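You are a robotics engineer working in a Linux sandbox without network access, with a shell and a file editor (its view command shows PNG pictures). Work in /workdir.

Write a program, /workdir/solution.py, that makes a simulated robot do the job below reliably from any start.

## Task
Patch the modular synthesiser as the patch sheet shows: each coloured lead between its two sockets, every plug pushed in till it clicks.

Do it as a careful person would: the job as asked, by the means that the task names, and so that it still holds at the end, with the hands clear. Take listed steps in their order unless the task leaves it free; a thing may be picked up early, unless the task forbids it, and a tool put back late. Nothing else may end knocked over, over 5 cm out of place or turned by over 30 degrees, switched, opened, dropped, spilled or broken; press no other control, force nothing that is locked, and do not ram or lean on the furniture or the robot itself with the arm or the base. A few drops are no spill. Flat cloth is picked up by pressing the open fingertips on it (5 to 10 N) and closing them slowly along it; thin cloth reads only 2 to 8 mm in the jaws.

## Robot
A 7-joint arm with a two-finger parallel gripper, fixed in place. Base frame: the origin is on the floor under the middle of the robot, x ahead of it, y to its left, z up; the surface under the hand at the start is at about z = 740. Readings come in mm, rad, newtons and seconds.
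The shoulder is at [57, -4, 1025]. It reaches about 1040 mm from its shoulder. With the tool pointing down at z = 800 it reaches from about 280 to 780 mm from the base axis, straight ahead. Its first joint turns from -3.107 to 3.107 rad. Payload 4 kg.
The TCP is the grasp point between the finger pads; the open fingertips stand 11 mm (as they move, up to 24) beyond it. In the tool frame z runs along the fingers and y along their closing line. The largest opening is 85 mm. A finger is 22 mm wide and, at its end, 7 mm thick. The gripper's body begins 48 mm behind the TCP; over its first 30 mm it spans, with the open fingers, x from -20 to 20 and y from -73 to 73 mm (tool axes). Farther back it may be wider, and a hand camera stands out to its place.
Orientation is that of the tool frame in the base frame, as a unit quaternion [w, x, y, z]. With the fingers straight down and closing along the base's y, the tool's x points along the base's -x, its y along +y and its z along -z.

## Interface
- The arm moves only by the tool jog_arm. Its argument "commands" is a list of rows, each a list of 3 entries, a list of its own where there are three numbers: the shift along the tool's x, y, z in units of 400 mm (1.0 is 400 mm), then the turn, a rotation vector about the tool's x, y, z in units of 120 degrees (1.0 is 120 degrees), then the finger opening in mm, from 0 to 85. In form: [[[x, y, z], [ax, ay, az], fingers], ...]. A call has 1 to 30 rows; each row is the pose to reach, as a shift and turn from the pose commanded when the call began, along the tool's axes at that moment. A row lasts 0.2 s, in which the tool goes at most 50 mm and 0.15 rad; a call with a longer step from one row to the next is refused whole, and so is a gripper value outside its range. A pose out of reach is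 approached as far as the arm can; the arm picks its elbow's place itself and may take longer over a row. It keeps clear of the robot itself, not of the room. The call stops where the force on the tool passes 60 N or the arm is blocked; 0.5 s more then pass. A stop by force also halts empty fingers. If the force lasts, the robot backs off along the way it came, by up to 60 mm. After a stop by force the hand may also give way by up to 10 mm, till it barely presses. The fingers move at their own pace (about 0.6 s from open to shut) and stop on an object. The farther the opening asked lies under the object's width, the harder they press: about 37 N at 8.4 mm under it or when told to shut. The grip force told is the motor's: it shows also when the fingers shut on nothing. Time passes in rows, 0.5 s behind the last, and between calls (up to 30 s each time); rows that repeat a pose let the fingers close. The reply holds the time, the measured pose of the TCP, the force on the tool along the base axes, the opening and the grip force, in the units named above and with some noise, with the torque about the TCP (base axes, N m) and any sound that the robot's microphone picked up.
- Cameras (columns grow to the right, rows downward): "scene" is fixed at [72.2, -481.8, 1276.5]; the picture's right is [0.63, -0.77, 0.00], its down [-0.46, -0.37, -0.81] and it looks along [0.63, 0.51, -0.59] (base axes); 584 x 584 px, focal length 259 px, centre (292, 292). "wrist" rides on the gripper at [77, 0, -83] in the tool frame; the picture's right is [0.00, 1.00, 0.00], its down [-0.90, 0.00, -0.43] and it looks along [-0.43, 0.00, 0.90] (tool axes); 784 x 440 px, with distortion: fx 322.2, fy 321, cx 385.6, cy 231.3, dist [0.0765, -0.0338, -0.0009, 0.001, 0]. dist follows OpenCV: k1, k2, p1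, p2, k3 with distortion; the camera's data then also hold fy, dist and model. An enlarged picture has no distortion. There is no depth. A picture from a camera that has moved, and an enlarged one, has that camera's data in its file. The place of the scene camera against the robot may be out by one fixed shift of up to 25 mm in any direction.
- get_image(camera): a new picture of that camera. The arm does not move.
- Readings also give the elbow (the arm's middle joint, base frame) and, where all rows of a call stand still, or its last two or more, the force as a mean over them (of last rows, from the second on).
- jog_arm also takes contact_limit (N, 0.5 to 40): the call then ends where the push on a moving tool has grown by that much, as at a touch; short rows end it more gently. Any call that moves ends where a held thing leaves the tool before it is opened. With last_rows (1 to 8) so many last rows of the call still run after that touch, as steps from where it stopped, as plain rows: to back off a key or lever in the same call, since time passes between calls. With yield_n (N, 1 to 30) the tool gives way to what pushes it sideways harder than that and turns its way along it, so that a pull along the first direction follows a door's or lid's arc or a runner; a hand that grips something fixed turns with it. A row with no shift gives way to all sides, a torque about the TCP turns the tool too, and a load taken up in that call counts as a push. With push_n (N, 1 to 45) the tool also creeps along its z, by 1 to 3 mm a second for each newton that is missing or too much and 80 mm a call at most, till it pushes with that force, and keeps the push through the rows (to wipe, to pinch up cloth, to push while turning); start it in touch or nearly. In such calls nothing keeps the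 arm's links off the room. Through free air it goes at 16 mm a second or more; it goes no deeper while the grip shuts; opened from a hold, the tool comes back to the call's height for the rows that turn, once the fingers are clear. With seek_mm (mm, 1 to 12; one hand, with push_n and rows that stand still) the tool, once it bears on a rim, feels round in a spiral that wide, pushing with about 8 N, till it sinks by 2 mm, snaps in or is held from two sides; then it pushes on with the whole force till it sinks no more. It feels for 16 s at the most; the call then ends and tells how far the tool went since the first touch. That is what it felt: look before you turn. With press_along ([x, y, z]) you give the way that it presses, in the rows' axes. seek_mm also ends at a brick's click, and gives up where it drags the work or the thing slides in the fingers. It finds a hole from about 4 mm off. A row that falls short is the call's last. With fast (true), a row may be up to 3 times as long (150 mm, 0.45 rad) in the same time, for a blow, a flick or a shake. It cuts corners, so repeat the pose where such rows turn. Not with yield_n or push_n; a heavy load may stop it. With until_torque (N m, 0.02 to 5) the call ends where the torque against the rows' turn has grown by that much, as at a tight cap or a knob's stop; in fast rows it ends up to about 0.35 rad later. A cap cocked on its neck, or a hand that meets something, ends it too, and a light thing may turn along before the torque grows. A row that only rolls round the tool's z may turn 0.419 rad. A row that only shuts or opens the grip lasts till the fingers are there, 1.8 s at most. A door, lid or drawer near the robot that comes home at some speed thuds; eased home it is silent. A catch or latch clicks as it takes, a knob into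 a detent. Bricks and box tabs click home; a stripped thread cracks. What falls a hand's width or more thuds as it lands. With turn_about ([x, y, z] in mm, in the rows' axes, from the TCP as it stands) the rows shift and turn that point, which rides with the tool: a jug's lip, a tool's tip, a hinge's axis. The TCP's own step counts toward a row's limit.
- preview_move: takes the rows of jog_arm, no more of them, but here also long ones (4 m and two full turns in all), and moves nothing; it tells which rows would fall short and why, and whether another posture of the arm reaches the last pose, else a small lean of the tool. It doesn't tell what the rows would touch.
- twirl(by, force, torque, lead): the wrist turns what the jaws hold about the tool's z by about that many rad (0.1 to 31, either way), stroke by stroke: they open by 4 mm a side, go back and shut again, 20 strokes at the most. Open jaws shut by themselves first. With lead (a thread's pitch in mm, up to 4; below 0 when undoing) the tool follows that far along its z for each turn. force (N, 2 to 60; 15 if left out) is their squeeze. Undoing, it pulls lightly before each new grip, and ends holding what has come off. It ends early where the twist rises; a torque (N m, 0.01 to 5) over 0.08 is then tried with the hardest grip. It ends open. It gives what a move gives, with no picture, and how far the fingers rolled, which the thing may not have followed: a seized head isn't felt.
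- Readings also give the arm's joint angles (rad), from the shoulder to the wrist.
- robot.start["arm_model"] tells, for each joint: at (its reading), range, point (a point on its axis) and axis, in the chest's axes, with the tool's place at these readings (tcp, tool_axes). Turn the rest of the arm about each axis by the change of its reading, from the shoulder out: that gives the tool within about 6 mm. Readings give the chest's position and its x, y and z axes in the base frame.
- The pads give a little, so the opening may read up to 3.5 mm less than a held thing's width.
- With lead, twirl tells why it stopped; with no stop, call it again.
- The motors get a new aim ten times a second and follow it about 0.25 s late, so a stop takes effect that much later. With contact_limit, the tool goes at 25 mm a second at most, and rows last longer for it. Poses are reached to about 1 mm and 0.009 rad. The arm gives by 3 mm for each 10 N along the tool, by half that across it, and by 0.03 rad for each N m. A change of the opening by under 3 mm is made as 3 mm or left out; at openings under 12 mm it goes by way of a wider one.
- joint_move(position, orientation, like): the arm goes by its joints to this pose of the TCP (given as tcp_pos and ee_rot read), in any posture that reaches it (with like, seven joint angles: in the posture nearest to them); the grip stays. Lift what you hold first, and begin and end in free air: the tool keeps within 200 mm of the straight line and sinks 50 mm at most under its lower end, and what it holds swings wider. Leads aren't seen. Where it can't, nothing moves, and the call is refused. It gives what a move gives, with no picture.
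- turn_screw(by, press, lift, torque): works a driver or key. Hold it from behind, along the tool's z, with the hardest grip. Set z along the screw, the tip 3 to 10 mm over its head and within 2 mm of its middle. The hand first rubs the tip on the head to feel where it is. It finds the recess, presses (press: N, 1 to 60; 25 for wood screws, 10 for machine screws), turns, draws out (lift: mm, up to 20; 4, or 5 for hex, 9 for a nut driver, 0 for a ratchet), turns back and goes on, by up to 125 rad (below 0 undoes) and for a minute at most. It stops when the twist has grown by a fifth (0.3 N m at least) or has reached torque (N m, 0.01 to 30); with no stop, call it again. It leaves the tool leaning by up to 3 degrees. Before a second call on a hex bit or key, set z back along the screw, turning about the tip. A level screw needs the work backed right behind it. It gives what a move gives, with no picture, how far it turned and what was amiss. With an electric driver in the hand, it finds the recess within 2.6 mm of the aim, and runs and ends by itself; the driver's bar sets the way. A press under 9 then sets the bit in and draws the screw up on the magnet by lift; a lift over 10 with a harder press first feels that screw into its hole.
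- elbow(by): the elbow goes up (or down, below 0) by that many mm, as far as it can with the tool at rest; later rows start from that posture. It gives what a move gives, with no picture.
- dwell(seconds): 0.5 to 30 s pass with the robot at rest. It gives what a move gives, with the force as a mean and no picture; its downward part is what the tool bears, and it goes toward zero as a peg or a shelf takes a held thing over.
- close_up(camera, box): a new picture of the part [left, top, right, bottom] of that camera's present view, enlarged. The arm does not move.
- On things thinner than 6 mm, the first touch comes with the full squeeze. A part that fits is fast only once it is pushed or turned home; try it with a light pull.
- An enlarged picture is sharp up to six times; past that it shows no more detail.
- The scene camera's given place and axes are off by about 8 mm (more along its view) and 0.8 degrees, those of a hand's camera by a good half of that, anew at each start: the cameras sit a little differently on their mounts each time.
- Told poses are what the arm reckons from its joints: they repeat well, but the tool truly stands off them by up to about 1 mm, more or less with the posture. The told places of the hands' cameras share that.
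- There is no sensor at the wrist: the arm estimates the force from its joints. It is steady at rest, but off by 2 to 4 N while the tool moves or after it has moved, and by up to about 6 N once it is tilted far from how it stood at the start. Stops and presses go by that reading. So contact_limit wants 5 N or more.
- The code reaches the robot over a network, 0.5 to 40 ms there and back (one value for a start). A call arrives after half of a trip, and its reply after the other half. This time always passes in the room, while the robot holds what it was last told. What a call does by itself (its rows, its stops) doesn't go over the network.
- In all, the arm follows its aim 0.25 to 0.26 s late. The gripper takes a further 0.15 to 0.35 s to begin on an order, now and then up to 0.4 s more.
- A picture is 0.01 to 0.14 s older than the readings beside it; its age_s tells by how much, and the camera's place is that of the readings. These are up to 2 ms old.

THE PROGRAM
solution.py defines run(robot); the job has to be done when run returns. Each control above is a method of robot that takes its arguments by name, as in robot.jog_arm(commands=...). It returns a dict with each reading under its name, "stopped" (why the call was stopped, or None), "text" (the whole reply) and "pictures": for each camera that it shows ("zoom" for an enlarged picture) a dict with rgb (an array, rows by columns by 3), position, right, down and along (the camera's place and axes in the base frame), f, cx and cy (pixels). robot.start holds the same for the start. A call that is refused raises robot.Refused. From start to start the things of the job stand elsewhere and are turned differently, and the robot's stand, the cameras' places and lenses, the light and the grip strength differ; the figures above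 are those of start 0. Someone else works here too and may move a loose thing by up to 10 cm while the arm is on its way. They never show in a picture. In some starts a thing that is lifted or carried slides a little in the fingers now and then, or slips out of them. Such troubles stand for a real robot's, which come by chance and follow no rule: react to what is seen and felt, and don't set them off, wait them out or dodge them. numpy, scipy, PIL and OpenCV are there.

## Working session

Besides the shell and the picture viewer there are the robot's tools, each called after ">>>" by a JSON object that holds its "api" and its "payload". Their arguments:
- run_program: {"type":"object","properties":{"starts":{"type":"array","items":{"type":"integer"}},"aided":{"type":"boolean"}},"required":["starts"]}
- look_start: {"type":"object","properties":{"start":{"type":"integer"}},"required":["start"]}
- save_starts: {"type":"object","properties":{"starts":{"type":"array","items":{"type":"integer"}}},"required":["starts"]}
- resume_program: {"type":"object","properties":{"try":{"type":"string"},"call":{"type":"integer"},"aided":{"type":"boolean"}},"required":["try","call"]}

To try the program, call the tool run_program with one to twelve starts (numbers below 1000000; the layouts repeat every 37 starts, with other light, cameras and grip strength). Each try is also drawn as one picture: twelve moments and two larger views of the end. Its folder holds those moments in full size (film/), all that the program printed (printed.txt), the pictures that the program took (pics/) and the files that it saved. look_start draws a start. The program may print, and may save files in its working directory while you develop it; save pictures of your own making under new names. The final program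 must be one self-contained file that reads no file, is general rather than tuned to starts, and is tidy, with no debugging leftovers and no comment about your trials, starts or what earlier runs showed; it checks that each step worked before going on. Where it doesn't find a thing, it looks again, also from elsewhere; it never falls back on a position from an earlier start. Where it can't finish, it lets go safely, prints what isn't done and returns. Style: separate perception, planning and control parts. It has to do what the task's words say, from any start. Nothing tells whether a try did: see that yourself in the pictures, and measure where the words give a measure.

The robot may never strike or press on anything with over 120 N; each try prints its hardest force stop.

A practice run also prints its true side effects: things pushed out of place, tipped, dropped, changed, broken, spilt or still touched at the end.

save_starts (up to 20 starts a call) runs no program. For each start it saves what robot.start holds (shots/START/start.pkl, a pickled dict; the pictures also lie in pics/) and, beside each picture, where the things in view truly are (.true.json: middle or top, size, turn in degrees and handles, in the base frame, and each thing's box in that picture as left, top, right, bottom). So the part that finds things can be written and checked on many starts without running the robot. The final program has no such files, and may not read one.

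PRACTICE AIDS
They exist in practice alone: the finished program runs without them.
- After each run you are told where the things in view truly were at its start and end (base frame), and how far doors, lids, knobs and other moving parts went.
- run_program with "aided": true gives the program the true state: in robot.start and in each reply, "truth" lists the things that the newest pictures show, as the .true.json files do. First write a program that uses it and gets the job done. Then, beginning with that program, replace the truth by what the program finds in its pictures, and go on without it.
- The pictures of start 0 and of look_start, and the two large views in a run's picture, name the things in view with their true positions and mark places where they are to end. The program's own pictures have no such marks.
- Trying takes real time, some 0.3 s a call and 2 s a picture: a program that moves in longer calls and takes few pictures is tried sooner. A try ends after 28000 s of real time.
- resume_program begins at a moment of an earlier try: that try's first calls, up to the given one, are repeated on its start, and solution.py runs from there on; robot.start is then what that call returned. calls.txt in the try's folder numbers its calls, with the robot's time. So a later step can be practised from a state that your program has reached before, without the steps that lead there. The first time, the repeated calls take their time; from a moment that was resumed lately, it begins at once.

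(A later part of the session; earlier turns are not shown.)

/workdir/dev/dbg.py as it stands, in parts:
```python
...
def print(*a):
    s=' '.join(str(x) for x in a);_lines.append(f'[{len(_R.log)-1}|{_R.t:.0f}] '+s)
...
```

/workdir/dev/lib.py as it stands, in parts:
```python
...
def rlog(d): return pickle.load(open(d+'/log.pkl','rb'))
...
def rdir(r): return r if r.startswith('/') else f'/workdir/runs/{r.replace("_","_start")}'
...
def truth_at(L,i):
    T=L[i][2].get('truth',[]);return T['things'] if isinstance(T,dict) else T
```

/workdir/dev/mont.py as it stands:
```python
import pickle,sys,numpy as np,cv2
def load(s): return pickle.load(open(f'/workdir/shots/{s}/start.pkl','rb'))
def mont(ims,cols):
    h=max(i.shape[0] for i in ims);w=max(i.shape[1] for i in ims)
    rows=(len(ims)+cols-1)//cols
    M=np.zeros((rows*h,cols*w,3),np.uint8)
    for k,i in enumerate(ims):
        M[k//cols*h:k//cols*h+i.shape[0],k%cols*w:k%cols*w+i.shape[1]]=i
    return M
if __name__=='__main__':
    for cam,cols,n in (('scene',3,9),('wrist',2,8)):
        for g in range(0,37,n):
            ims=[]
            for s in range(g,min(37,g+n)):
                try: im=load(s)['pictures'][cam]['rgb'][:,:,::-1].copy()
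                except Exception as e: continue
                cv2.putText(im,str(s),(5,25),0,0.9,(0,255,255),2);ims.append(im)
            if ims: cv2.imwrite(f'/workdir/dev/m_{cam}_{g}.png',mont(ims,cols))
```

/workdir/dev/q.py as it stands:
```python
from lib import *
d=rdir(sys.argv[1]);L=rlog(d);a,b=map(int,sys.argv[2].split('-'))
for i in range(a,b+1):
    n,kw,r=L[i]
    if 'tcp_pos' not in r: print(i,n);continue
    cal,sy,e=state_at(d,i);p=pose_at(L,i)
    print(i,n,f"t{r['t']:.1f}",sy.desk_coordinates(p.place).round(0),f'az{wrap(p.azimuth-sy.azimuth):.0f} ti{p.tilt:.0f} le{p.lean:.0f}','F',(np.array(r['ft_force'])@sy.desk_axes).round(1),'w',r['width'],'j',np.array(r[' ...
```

View /workdir/dev/o.png

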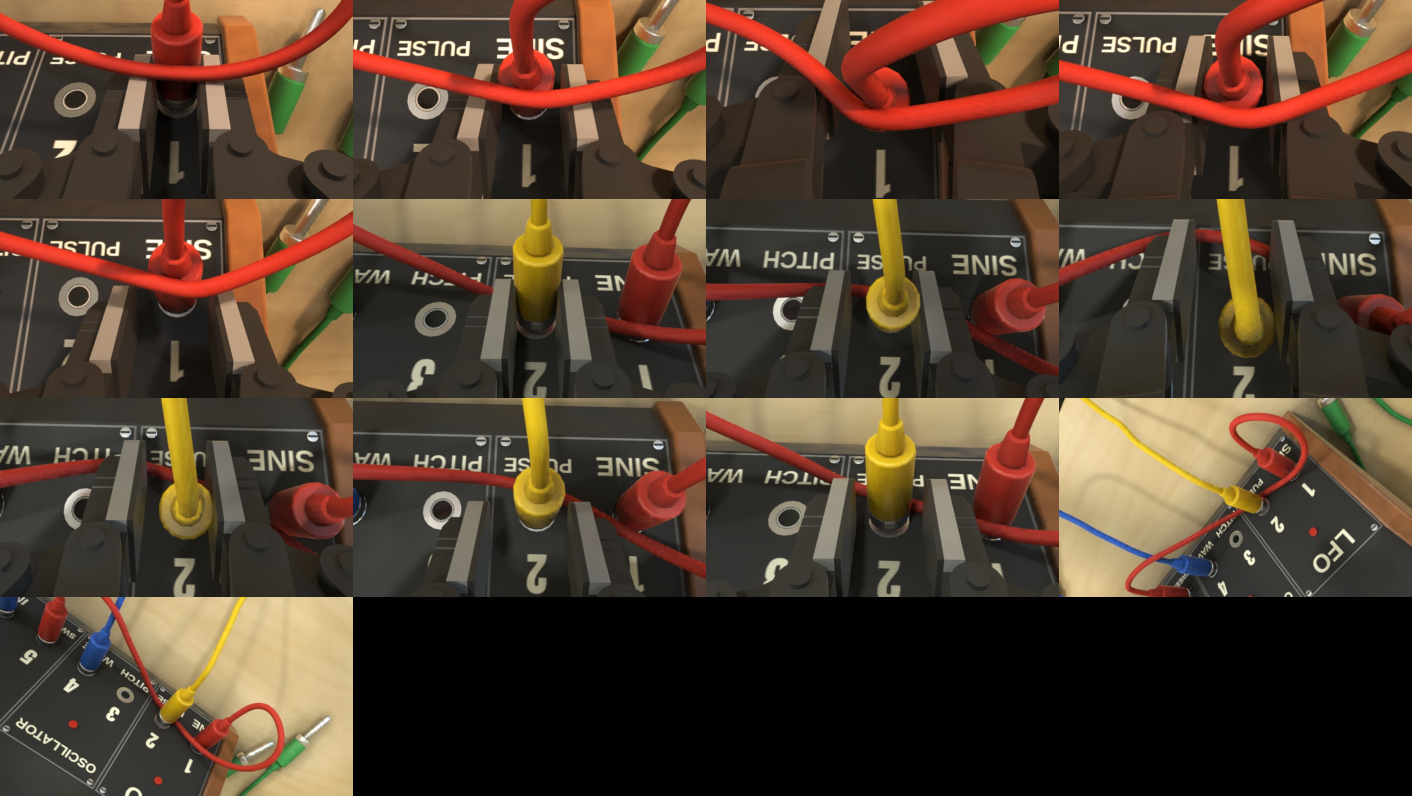

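```bash
cd /workdir/dev && grep -E "^\[(14[4-9]|15[0-7])\|" ../runs/035_start273/trace.txt | cut -c1-110; python q.py 035_273 151-157 | cut -c1-190; python q.py 035_273 120-123 | cut -c1-190; echo; python q.py 034_236 230-236 | cut -c1-190;  echo; python q.py 035_273 592-598 | cut -c1-190; python - <<'E'
from lib import *
for r,cs in (('035_273',(128,150,163)),('034_236',(229,242)),('035_273',(591,604))):
    L=rlog(rdir(r))
    for c in cs:
        for k in range(c,c+4):
            T=[t for t in (truth_at(L,k) if L[k][2].get('truth') else []) if t['name'].startswith('mod')]
            if T: print(r,k,T[0]['centre'],T[0]['yaw']);break
E
```

```text
[145|419]   sight_grip None
[148|433]   sight_grip [14.2  1.1 14.8] th21.1
[148|433]   socket [ 0.  -0.3  0. ]
[150|435]   sight_grip [14.3  1.2 14.9] th21.4
[150|435]   socket [-0.  -0.4  0. ]
[152|444]    ~ jog_arm the tool went since the first touch: [12.3, 10.2, -9.3] | stopped in row 10: it sank an
[153|445] push_home 1
[157|454]    ~ jog_arm stopped in row 3: the force on the tool changed by as much as was asked; the commanded 
[157|454]   draw_out False
151 jog_arm t436.5 [-197.   26.   99.] az0 ti-15 le0 F [-1.3  1.   0.2] w 14.9 j [ 1.12  1.12 -0.8   0.94 -2.64 -1.45 -1.03] {'contact_limit': 14.0} 2 
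152 jog_arm t443.7 [-197.   -1.   83.] az1 ti-24 le-1 F [ 1.4  3.3 -0.3] w 14.4 j [ 1.18  1.31 -0.81  0.52 -2.67 -1.74 -0.87] {'push_n': 30.0, 'seek_mm': 4} 10 stopped in row 10: it sank and
153 jog_arm t444.9 [-197.    3.   83.] az0 ti-16 le-0 F [2.1 5.1 2.1] w 14.4 j [ 1.13  1.19 -0.8   0.83 -2.62 -1.5  -0.97] {} 3 
154 jog_arm t447.4 [-197.    2.   83.] az1 ti-17 le-0 F [11.9 24.9 18.8] w 14.4 j [ 1.14  1.21 -0.8   0.78 -2.62 -1.54 -0.95] {'push_n': 30.0} 10 
155 jog_arm t450.0 [-197.    2.   83.] az1 ti-18 le-1 F [ 9.9 35.  28.2] w 14.4 j [ 1.15  1.23 -0.8   0.73 -2.63 -1.58 -0.93] {'push_n': 45.0} 10 
156 jog_arm t452.5 [-197.    3.   83.] az0 ti-15 le0 F [-0.3  4.4  3.4] w 14.4 j [ 1.12  1.18 -0.8   0.84 -2.62 -1.49 -0.98] {'push_n': 5.0} 10 
157 jog_arm t453.7 [-197.    3.   83.] az0 ti-15 le0 F [-0.6  1.4 -0.3] w 14.4 j [ 1.12  1.18 -0.8   0.86 -2.62 -1.47 -0.99] {'contact_limit': 8.0} 17 stopped in row 3: the force on the tool
120 close_up
121 jog_arm t365.9 [-53.  30. 104.] az-0 ti-30 le-0 F [-0.   2.6 -0.5] w 14.9 j [ 0.84  1.09 -0.77  1.09  0.34  1.56  2.34] {'contact_limit': 14.0} 2 
122 jog_arm t370.1 [-53.   2.  83.] az0 ti-33 le-0 F [-0.4  3.   0.2] w 14.9 j [ 0.88  1.22 -0.74  0.87  0.34  1.7   2.42] {'push_n': 30.0, 'seek_mm': 4} 10 stopped in row 10: it sank and be
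123 jog_arm t371.5 [-53.   3.  83.] az0 ti-33 le-0 F [-0.6  2.3 -0.2] w 23.5 j [ 0.88  1.22 -0.74  0.87  0.34  1.7   2.42] {} 2 

230 jog_arm t662.6 [-164.   33.  108.] az0 ti-18 le-0 F [-0.   0.4 -0.2] w 14.8 j [ 1.05  1.07 -0.78  1.02 -2.71 -1.46 -0.95] {'contact_limit': 14.0} 2 
231 jog_arm t670.5 [-164.    5.   86.] az1 ti-27 le-1 F [-0.3  0.1  0.2] w 14.3 j [ 1.11  1.27 -0.78  0.64 -2.72 -1.74 -0.81] {'push_n': 30.0, 'seek_mm': 4} 10 stopped in row 10: it sank and
232 jog_arm t671.6 [-164.    8.   87.] az0 ti-19 le0 F [0.1 5.4 1.6] w 14.3 j [ 1.06  1.15 -0.77  0.9  -2.68 -1.51 -0.9 ] {} 3 
233 jog_arm t674.2 [-164.    6.   87.] az1 ti-20 le-0 F [ 7.7 26.  16.8] w 14.8 j [ 1.07  1.18 -0.77  0.85 -2.69 -1.56 -0.88] {'push_n': 30.0} 10 
234 jog_arm t676.7 [-166.   -7.   83.] az0 ti-21 le-1 F [ 5.5 32.4 28.8] w 14.3 j [ 1.09  1.22 -0.77  0.75 -2.68 -1.61 -0.85] {'push_n': 45.0} 10 
235 jog_arm t679.3 [-165.   -5.   83.] az0 ti-18 le0 F [1.  2.3 5. ] w 14.3 j [ 1.06  1.18 -0.77  0.85 -2.67 -1.52 -0.88] {'push_n': 5.0} 10 
236 jog_arm t680.6 [-165.   -5.   83.] az-0 ti-18 le1 F [ 0.4 -0.3  1.8] w 14.3 j [ 1.05  1.17 -0.78  0.88 -2.67 -1.5  -0.89] {'contact_limit': 8.0} 17 stopped in row 4: the force on the too

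592 jog_arm t1637.3 [ 91.  34. 106.] az-0 ti-18 le0 F [0.7 2.1 0.3] w 14.9 j [ 0.36  0.94 -1.    1.6  -2.51 -1.33 -0.72] {'contact_limit': 14.0} 2 
593 jog_arm t1646.7 [90.  5. 82.] az-0 ti-27 le-0 F [-1.   1.8  1.1] w 14.9 j [ 0.46  1.1  -0.93  1.32 -2.54 -1.54 -0.62] {'push_n': 30.0, 'seek_mm': 4} 10 stopped in row 10: it sank and bea
594 jog_arm t1647.8 [91.  8. 83.] az0 ti-19 le0 F [-0.7  7.4 -2.1] w 14.9 j [ 0.4   1.01 -0.96  1.5  -2.48 -1.35 -0.68] {} 3 
595 jog_arm t1650.3 [91.  8. 83.] az0 ti-19 le-0 F [ 2.  27.5 17. ] w 14.9 j [ 0.42  1.02 -0.95  1.48 -2.49 -1.37 -0.68] {'push_n': 30.0} 10 
596 jog_arm t1652.9 [91.  6. 82.] az1 ti-20 le-0 F [ 0.2 36.1 24.4] w 14.9 j [ 0.43  1.03 -0.95  1.46 -2.49 -1.39 -0.67] {'push_n': 45.0} 10 
597 jog_arm t1655.5 [91.  7. 82.] az0 ti-18 le0 F [-0.9  7.4 -2.7] w 14.9 j [ 0.4   1.   -0.95  1.51 -2.48 -1.34 -0.69] {'push_n': 5.0} 10 
598 jog_arm t1656.6 [91.  8. 82.] az0 ti-18 le0 F [-2.3  1.5 -1.5] w 14.9 j [ 0.4   1.   -0.96  1.52 -2.48 -1.32 -0.69] {'contact_limit': 8.0} 17 stopped in row 3: the force on the tool chan
035_273 128 [301.0, 486.0, 804.0] -50.0
035_273 150 [301.0, 486.0, 804.0] -50.0
035_273 163 [300.0, 486.0, 804.0] -50.0
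034_236 229 [306.0, 489.0, 804.0] -49.0
034_236 242 [308.0, 492.0, 804.0] -50.0
035_273 591 [304.0, 457.0, 804.0] -45.0
035_273 605 [304.0, 457.0, 804.0] -45.0
```

```bash
cd /workdir/dev; wc -l src/*.py; cat mk.sh; cat src/00_head.py
```

```text
   248 src/00_head.py
   133 src/10_view.py
   141 src/20_panel.py
    56 src/30_sheet.py
    72 src/34_desk.py
   198 src/35_plugs.py
   105 src/40_scene.py
   254 src/50_kin.py
   251 src/55_paths.py
   366 src/60_choice.py
   145 src/70_arm.py
   683 src/80_job.py
  2652 total
#!/bin/bash
# mk.sh [maxrounds] [experiment file] -> debug build ; mk.sh final -> clean build
cd /workdir/dev
if [ "$1" = final ]; then cat src/*.py > ../solution.py; else cat src/*.py dbg.py $2 | sed "s/_MAXROUNDS=99/_MAXROUNDS=${1:-99}/" > ../solution.py; fi
python -c "import ast;ast.parse(open('/workdir/solution.py').read())"; wc -l ../solution.py
"""Patch a modular synthesiser as its patch sheet shows.

The hand camera is calibrated on the front panel, the sheet is read, and the
leads are fitted one by one.  A lead is lifted by one plug, its free plug is
laid down on a clear part of the desk, and both plugs are then pushed home.

The file has four parts: geometry, perception, planning and control.
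Lengths are in mm, forces in N, and angles in degrees unless named otherwise.
"""
import collections
import contextlib
import functools
import itertools
import math
from dataclasses import dataclass, replace

import cv2
import numpy as np
from scipy.optimize import least_squares
from scipy.spatial.transform import Rotation

# =============================================================================
# Geometry: the shapes of the things, and frames
# =============================================================================

UP = np.array([0.0, 0.0, 1.0])
NOMINAL_DESK_Z = 740.0

# The front panel, in panel axes: along the socket row, up the slope, outward.
SOCKET_COUNT = 12
SOCKET_PITCH = 36.0
SOCKET_HEIGHT = 57.0
PANEL_SLOPE = 55.0
MODULE_EDGES = (-216.0, -144.0, -72.0, 36.0, 108.0, 216.0)
MODULES = tuple(zip(MODULE_EDGES, MODULE_EDGES[1:]))
RINGS = np.array([[(i - 5.5) * SOCKET_PITCH, 0.0, 0.0] for i in range(SOCKET_COUNT)])
LAMPS = np.array([[(a + b) / 2, 49.8, 1.5] for a, b in MODULES])
SCREWS = np.array([[x, y, 0.6] for a, b in MODULES for x in (a + 5, b - 5) for y in (-28.1, 79.1)])

# The case, measured from the middle of the socket row.
CASE_HALF_WIDTH = 230.0
CASE_FRONT = 23.0
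CASE_BACK = 146.0
CASE_HEIGHT = 128.0
CHEEK_WIDTH = 14.0
FOOT_ASIDE, FOOT_FRONT, FOOT_BACK = 190.0, -2.0, -122.0

# A plug, measured along its axis backward from the shoulder behind the pin.
PIN_LENGTH = 30.0
BODY_FRONT, BODY_BACK, BOOT_END = 6.2, 33.9, 44.0
BODY_RADIUS = 7.1
PLUG_WIDTH = 15.0
AXIS_HEIGHT = 7.3
GRIP_POINT = 21.0
CORD_LENGTH = {"red": 350.0, "yellow": 410.0, "blue": 350.0, "green": 350.0, "purple": 350.0}

# The hand, in tool axes.
CAMERA_PLACE = np.array([77.0, 0.0, -83.0])
CAMERA_LEAN = 25.6
FINGER_TIP = 23.5
FINGER_HALF_WIDTH = 11.0
FINGER_THICKNESS = 13.5


def unit(vector):
    return np.asarray(vector, float) / np.linalg.norm(vector)


def heading(azimuth):
    """The level unit vector with that azimuth."""
    angle = math.radians(azimuth)
    return np.array([math.cos(angle), math.sin(angle), 0.0])


def direction(azimuth, pitch):
    """The unit vector with that azimuth that rises by pitch."""
    angle = math.radians(pitch)
    return heading(azimuth) * math.cos(angle) + UP * math.sin(angle)


def azimuth_of(vector):
    return math.degrees(math.atan2(vector[1], vector[0]))


def wrap(angle):
    return (angle + 180.0) % 360.0 - 180.0


def turn_matrix(rotation_vector):
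    return cv2.Rodrigues(np.asarray(rotation_vector, float))[0]


def turn_vector(matrix):
    return Rotation.from_matrix(matrix).as_rotvec()


@dataclass(frozen=True)
class Pose:
    """A pose of the tool.

    The hand camera looks toward the azimuth, the fingers tilt from straight
    down toward it, and lean to its left.
    """
    place: np.ndarray
    azimuth: float
    tilt: float = 0.0
    lean: float = 0.0

    @property
    def axes(self):
        left = heading(self.azimuth + 90)
        fingers = direction(self.azimuth, self.tilt - 90)
        upright = np.column_stack([np.cross(left, fingers), left, fingers])
        return turn_matrix(heading(self.azimuth) * math.radians(self.lean)) @ upright

    @staticmethod
    def from_axes(place, axes):
        back = np.cross(axes[:, 1], UP)
        lean = math.degrees(math.asin(axes[2, 1]))
        tilt = math.degrees(math.asin(np.clip(axes[:, 2] @ unit(back), -1, 1)))
        return Pose(np.asarray(place, float), azimuth_of(back), tilt, lean)

    def shifted(self, shift):
        return replace(self, place=self.place + shift)

    def at_height(self, z):
        return self.shifted(UP * (z - self.place[2]))

    def turned_near(self, azimuth):
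        """The same pose, its azimuth written as near as can be to the given one."""
        return replace(self, azimuth=azimuth + wrap(self.azimuth - azimuth))

    def blend(self, other, share):
        mix = lambda a, b: a + (b - a) * share
        return Pose(mix(self.place, other.place), mix(self.azimuth, other.azimuth),
                    mix(self.tilt, other.tilt), mix(self.lean, other.lean))

    def to_base(self, points):
        return self.place + np.asarray(points) @ self.axes.T

    def to_tool(self, points):
        return (np.asarray(points) - self.place) @ self.axes


@dataclass(frozen=True)
class Synth:
    """Where the synthesiser stands: the middle of its socket row, and the
    azimuth in which one looks at its panel."""
    origin: np.ndarray
    azimuth: float

    @property
    def desk_z(self):
        return self.origin[2] - SOCKET_HEIGHT

    @property
    def panel_axes(self):
        along, slope = heading(self.azimuth - 90), direction(self.azimuth, PANEL_SLOPE)
        return np.column_stack([along, slope, np.cross(along, slope)])

    @property
    def inward(self):
        return -self.panel_axes[:, 2]

    @property
    def desk_axes(self):
        return np.column_stack([heading(self.azimuth - 90), -heading(self.azimuth), UP])

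    def on_panel(self, points):
        return self.origin + np.asarray(points) @ self.panel_axes.T

    def socket(self, number):
        return self.on_panel(RINGS[number - 1])

    def plug_at(self, number, colour, gap=0.0):
        """A plug in line with that socket, its shoulder so far from home."""
        return Plug(colour, self.socket(number) - self.inward * (GRIP_POINT + gap), self.inward)

    def on_desk(self, points):
        """Base coordinates of (to the right, in front of the sockets, over the desk)."""
        return self.origin - UP * SOCKET_HEIGHT + np.asarray(points) @ self.desk_axes.T

    def desk_coordinates(self, points):
        return (np.asarray(points) - self.origin + UP * SOCKET_HEIGHT) @ self.desk_axes

    def foot(self, side, front=FOOT_FRONT):
        return self.on_desk((side * FOOT_ASIDE, front, 0))

    def moved(self, side, drawn, back):
        """The case after a hand has swung that end (1 right, -1 left) back and drawn it outward.

        Its weight is then on the far hind foot, about which it swings and which trails after the hand.
        """
        pivot, angle = self.foot(-side, FOOT_BACK), side * back / (2 * FOOT_ASIDE)
        trail = turn_matrix(UP * angle / 2) @ unit(self.on_desk((side * CASE_HALF_WIDTH, CASE_FRONT, 0)) - pivot)
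        return Synth(pivot + turn_matrix(UP * angle) @ (self.origin - pivot) + trail * drawn,
                     self.azimuth + math.degrees(angle))

    def distance_from(self, other):
        """How far the middle of the case is from where it is in the other stand."""
        middle = (0, (CASE_FRONT - CASE_BACK) / 2, 0)
        return math.dist(self.on_desk(middle), other.on_desk(middle))

    def tipped(self, pose, angle):
        """Where a hand that holds the case goes when the case is tipped back on its hind feet."""
        pivot, turn = self.on_desk((0, FOOT_BACK, 0)), turn_matrix(heading(self.azimuth + 90) * math.radians(angle))
        return Pose.from_axes(pivot + turn @ (pose.place - pivot), turn @ pose.axes).turned_near(pose.azimuth)

    def carried(self, pose, other):
        """Where a hand that holds the case goes when the case is moved to the other stand."""
        return replace(pose, place=other.on_desk(self.desk_coordinates(pose.place)),
                       azimuth=pose.azimuth + wrap(other.azimuth - self.azimuth))

    def case_distance(self, points):
        """How far the points are outside the case (a lower bound near its edges)."""
        right, front, height = np.moveaxis(self.desk_coordinates(points), -1, 0)
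        cheek = np.where(np.abs(right) > MODULE_EDGES[-1] - 3, 4.0, 0.0)
        panel = (np.asarray(points) - self.origin) @ self.panel_axes[:, 2] - cheek
        return np.maximum.reduce([np.abs(right) - CASE_HALF_WIDTH, front - CASE_FRONT,
                                  -front - CASE_BACK, height - CASE_HEIGHT, panel])


@dataclass(frozen=True)
class Plug:
    """A plug: the place of its grip point, and the way that its pin points."""
    colour: str
    place: np.ndarray
    axis: np.ndarray

    @property
    def azimuth(self):
        return azimuth_of(self.axis)

    @property
    def pitch(self):
        return math.degrees(math.asin(np.clip(self.axis[2], -1, 1)))

    def point(self, behind_shoulder):
        """Points on the axis, so far behind the shoulder."""
        return self.place + np.multiply.outer(GRIP_POINT - np.asarray(behind_shoulder), self.axis)

    def in_tool(self, pose):
        return Plug(self.colour, pose.to_tool(self.place), self.axis @ pose.axes)

    def in_base(self, pose):
        return Plug(self.colour, pose.to_base(self.place), pose.axes @ self.axis)
```

```bash
cd /workdir/dev; cat src/70_arm.py
```

```text
# =============================================================================
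# Control: the arm
# =============================================================================

MOST_ROWS = 30
WIDE_OPEN = 85.0
TOUCH_LIMIT, CORD_LIMIT = 7.0, 14.0


class Setback(Exception):
    """A step did not work, and the job is taken up again from a new look."""


class Contact(Setback):
    """A move was stopped on its way."""


class Shortfall(Setback):
    """The arm did not reach a pose."""


class Arm:
    """The robot's controls, in terms of poses."""

    def __init__(self, robot):
        self.robot = robot
        self.reading = robot.start
        self.opening = min(robot.start["width"], WIDE_OPEN)
        self.clicks = 0
        self.calibration = Calibration()
        self.kinematics = Kinematics(robot.start)

    @property
    def pose(self):
        w, x, y, z = self.reading["ee_rot"]
        return Pose.from_axes(self.reading["tcp_pos"], Rotation.from_quat([x, y, z, w]).as_matrix())

    @property
    def joints(self):
        return np.array(self.reading["joint angles"])

    @property
    def width(self):
        return self.reading["width"]

    @property
    def force(self):
        return np.linalg.norm(self.reading["ft_force"])

    @property
    def holds_something(self):
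        return self.opening == 0 and self.width > 2

    @property
    def holds_plug(self):
        return self.opening == 0 and PLUG_WIDTH - 3.0 < self.width < PLUG_WIDTH + 2.5

    def call(self, control, **arguments):
        try:
            reply = getattr(self.robot, control)(**arguments)
        except self.robot.Refused as refusal:
            raise Setback(f"{control} was refused: {refusal}") from refusal
        self.clicks += any(line.startswith("heard") and ("snap" in line or "click" in line)
                           for line in reply["text"].splitlines())
        return reply

    def jog(self, poses, **options):
        """One call through the poses; returns why it stopped, or None."""
        here = self.pose
        rows = [[(here.to_tool(pose.place) / 400).tolist(),
                 (turn_vector(here.axes.T @ pose.axes) / math.radians(120)).tolist(), self.opening]
                for pose in poses]
        self.reading = self.call("jog_arm", commands=rows, **options)
        return self.reading["stopped"]

    def follow(self, corners, stride=35.0, smoothing=2, **options):
        """Go through the corners, and raise a Setback where the last is not reached."""
        start = self.pose.turned_near(corners[0].azimuth)
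        poses = resampled([start, *fine_path(self.kinematics, start, corners, stride)], stride)
        for part in np.array_split(np.arange(len(poses)), math.ceil(len(poses) / (MOST_ROWS - smoothing))):
            rows = smoothed(self.pose.turned_near(poses[part[0]].azimuth), [poses[i] for i in part], smoothing)
            self._arrive(rows, **options)

    def _arrive(self, rows, **options):
        """Run the rows, and make up for a small miss, such as a load that has gone leaves behind."""
        for _ in range(3):
            stopped = self.jog(rows + rows[-1:], **options)
            if stopped:
                raise Contact(stopped.split(";")[0])
            here = self.pose.turned_near(rows[-1].azimuth)
            miss = row_count(here, rows[-1], 16)
            if miss < 0.3:
                return
            if miss > 2 or self.force > 14:
                break
            rows = resampled([here, rows[-1]], 16)
        raise Shortfall("the arm fell short of a pose")

    def creep(self, corners, limit):
        """Go slowly through the corners, stopping at a push of that size."""
        self.follow(corners, stride=25.0, smoothing=1, contact_limit=limit)

    def nudge_to(self, pose, stride, **options):
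        """Go straight to a pose nearby; returns why the call stopped, or None."""
        return self.jog(resampled([self.pose.turned_near(pose.azimuth), pose], stride) + [pose], **options)

    def lower_to(self, pose, limit):
        """Go slowly down to the pose, or till something is touched; returns how far over it the tool ends."""
        near = [pose.shifted(UP * 8)] if self.pose.place[2] > pose.place[2] + 12 else []
        rows = resampled([self.pose.turned_near(pose.azimuth), *near], 25.0) if near else []
        rows += resampled([(rows or [self.pose.turned_near(pose.azimuth)])[-1], pose], 2.5)
        self.jog(rows + rows[-1:], contact_limit=limit)
        return self.pose.place[2] - pose.place[2]

    def swing_to(self, joints, pose=None):
        """Go by the joints to that posture, or to the pose in the posture nearest to it."""
        place, axes = (pose.place, pose.axes) if pose else self.kinematics.forward(joints)[:2]
        x, y, z, w = Rotation.from_matrix(axes).as_quat()
        self.reading = self.call("joint_move", position=place.tolist(), orientation=[w, x, y, z], like=joints.tolist())
        if self.reading["stopped"]:
            raise Contact(self.reading["stopped"])

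    def set_opening(self, opening):
        if opening != self.opening:
            self.opening = opening
            self.jog([self.pose] * 2)

    def press(self, way, force, **options):
        """Push the tool that way with that force."""
        self.jog([self.pose] * 10, push_n=force, press_along=(way @ self.pose.axes).tolist(), **options)

    def view(self):
        return View(self.call("get_image", camera="wrist")["pictures"]["wrist"], self.calibration)

    def close_view(self, point, zoom):
        """An enlarged picture about that point."""
        start = View(self.robot.start["pictures"]["wrist"], self.calibration)
        at_start = Pose.from_axes(self.kinematics.tool_place, self.kinematics.tool_axes)
        pixel = start.project(at_start.to_base(self.pose.to_tool(point)))
        half = start.size / (2 * zoom)
        middle = np.clip(pixel, half, start.size - half)
        box = [int(round(value)) for value in (*(middle - half), *(middle + half))]
        return View(self.call("close_up", camera="wrist", box=box)["pictures"]["zoom"], self.calibration)
```

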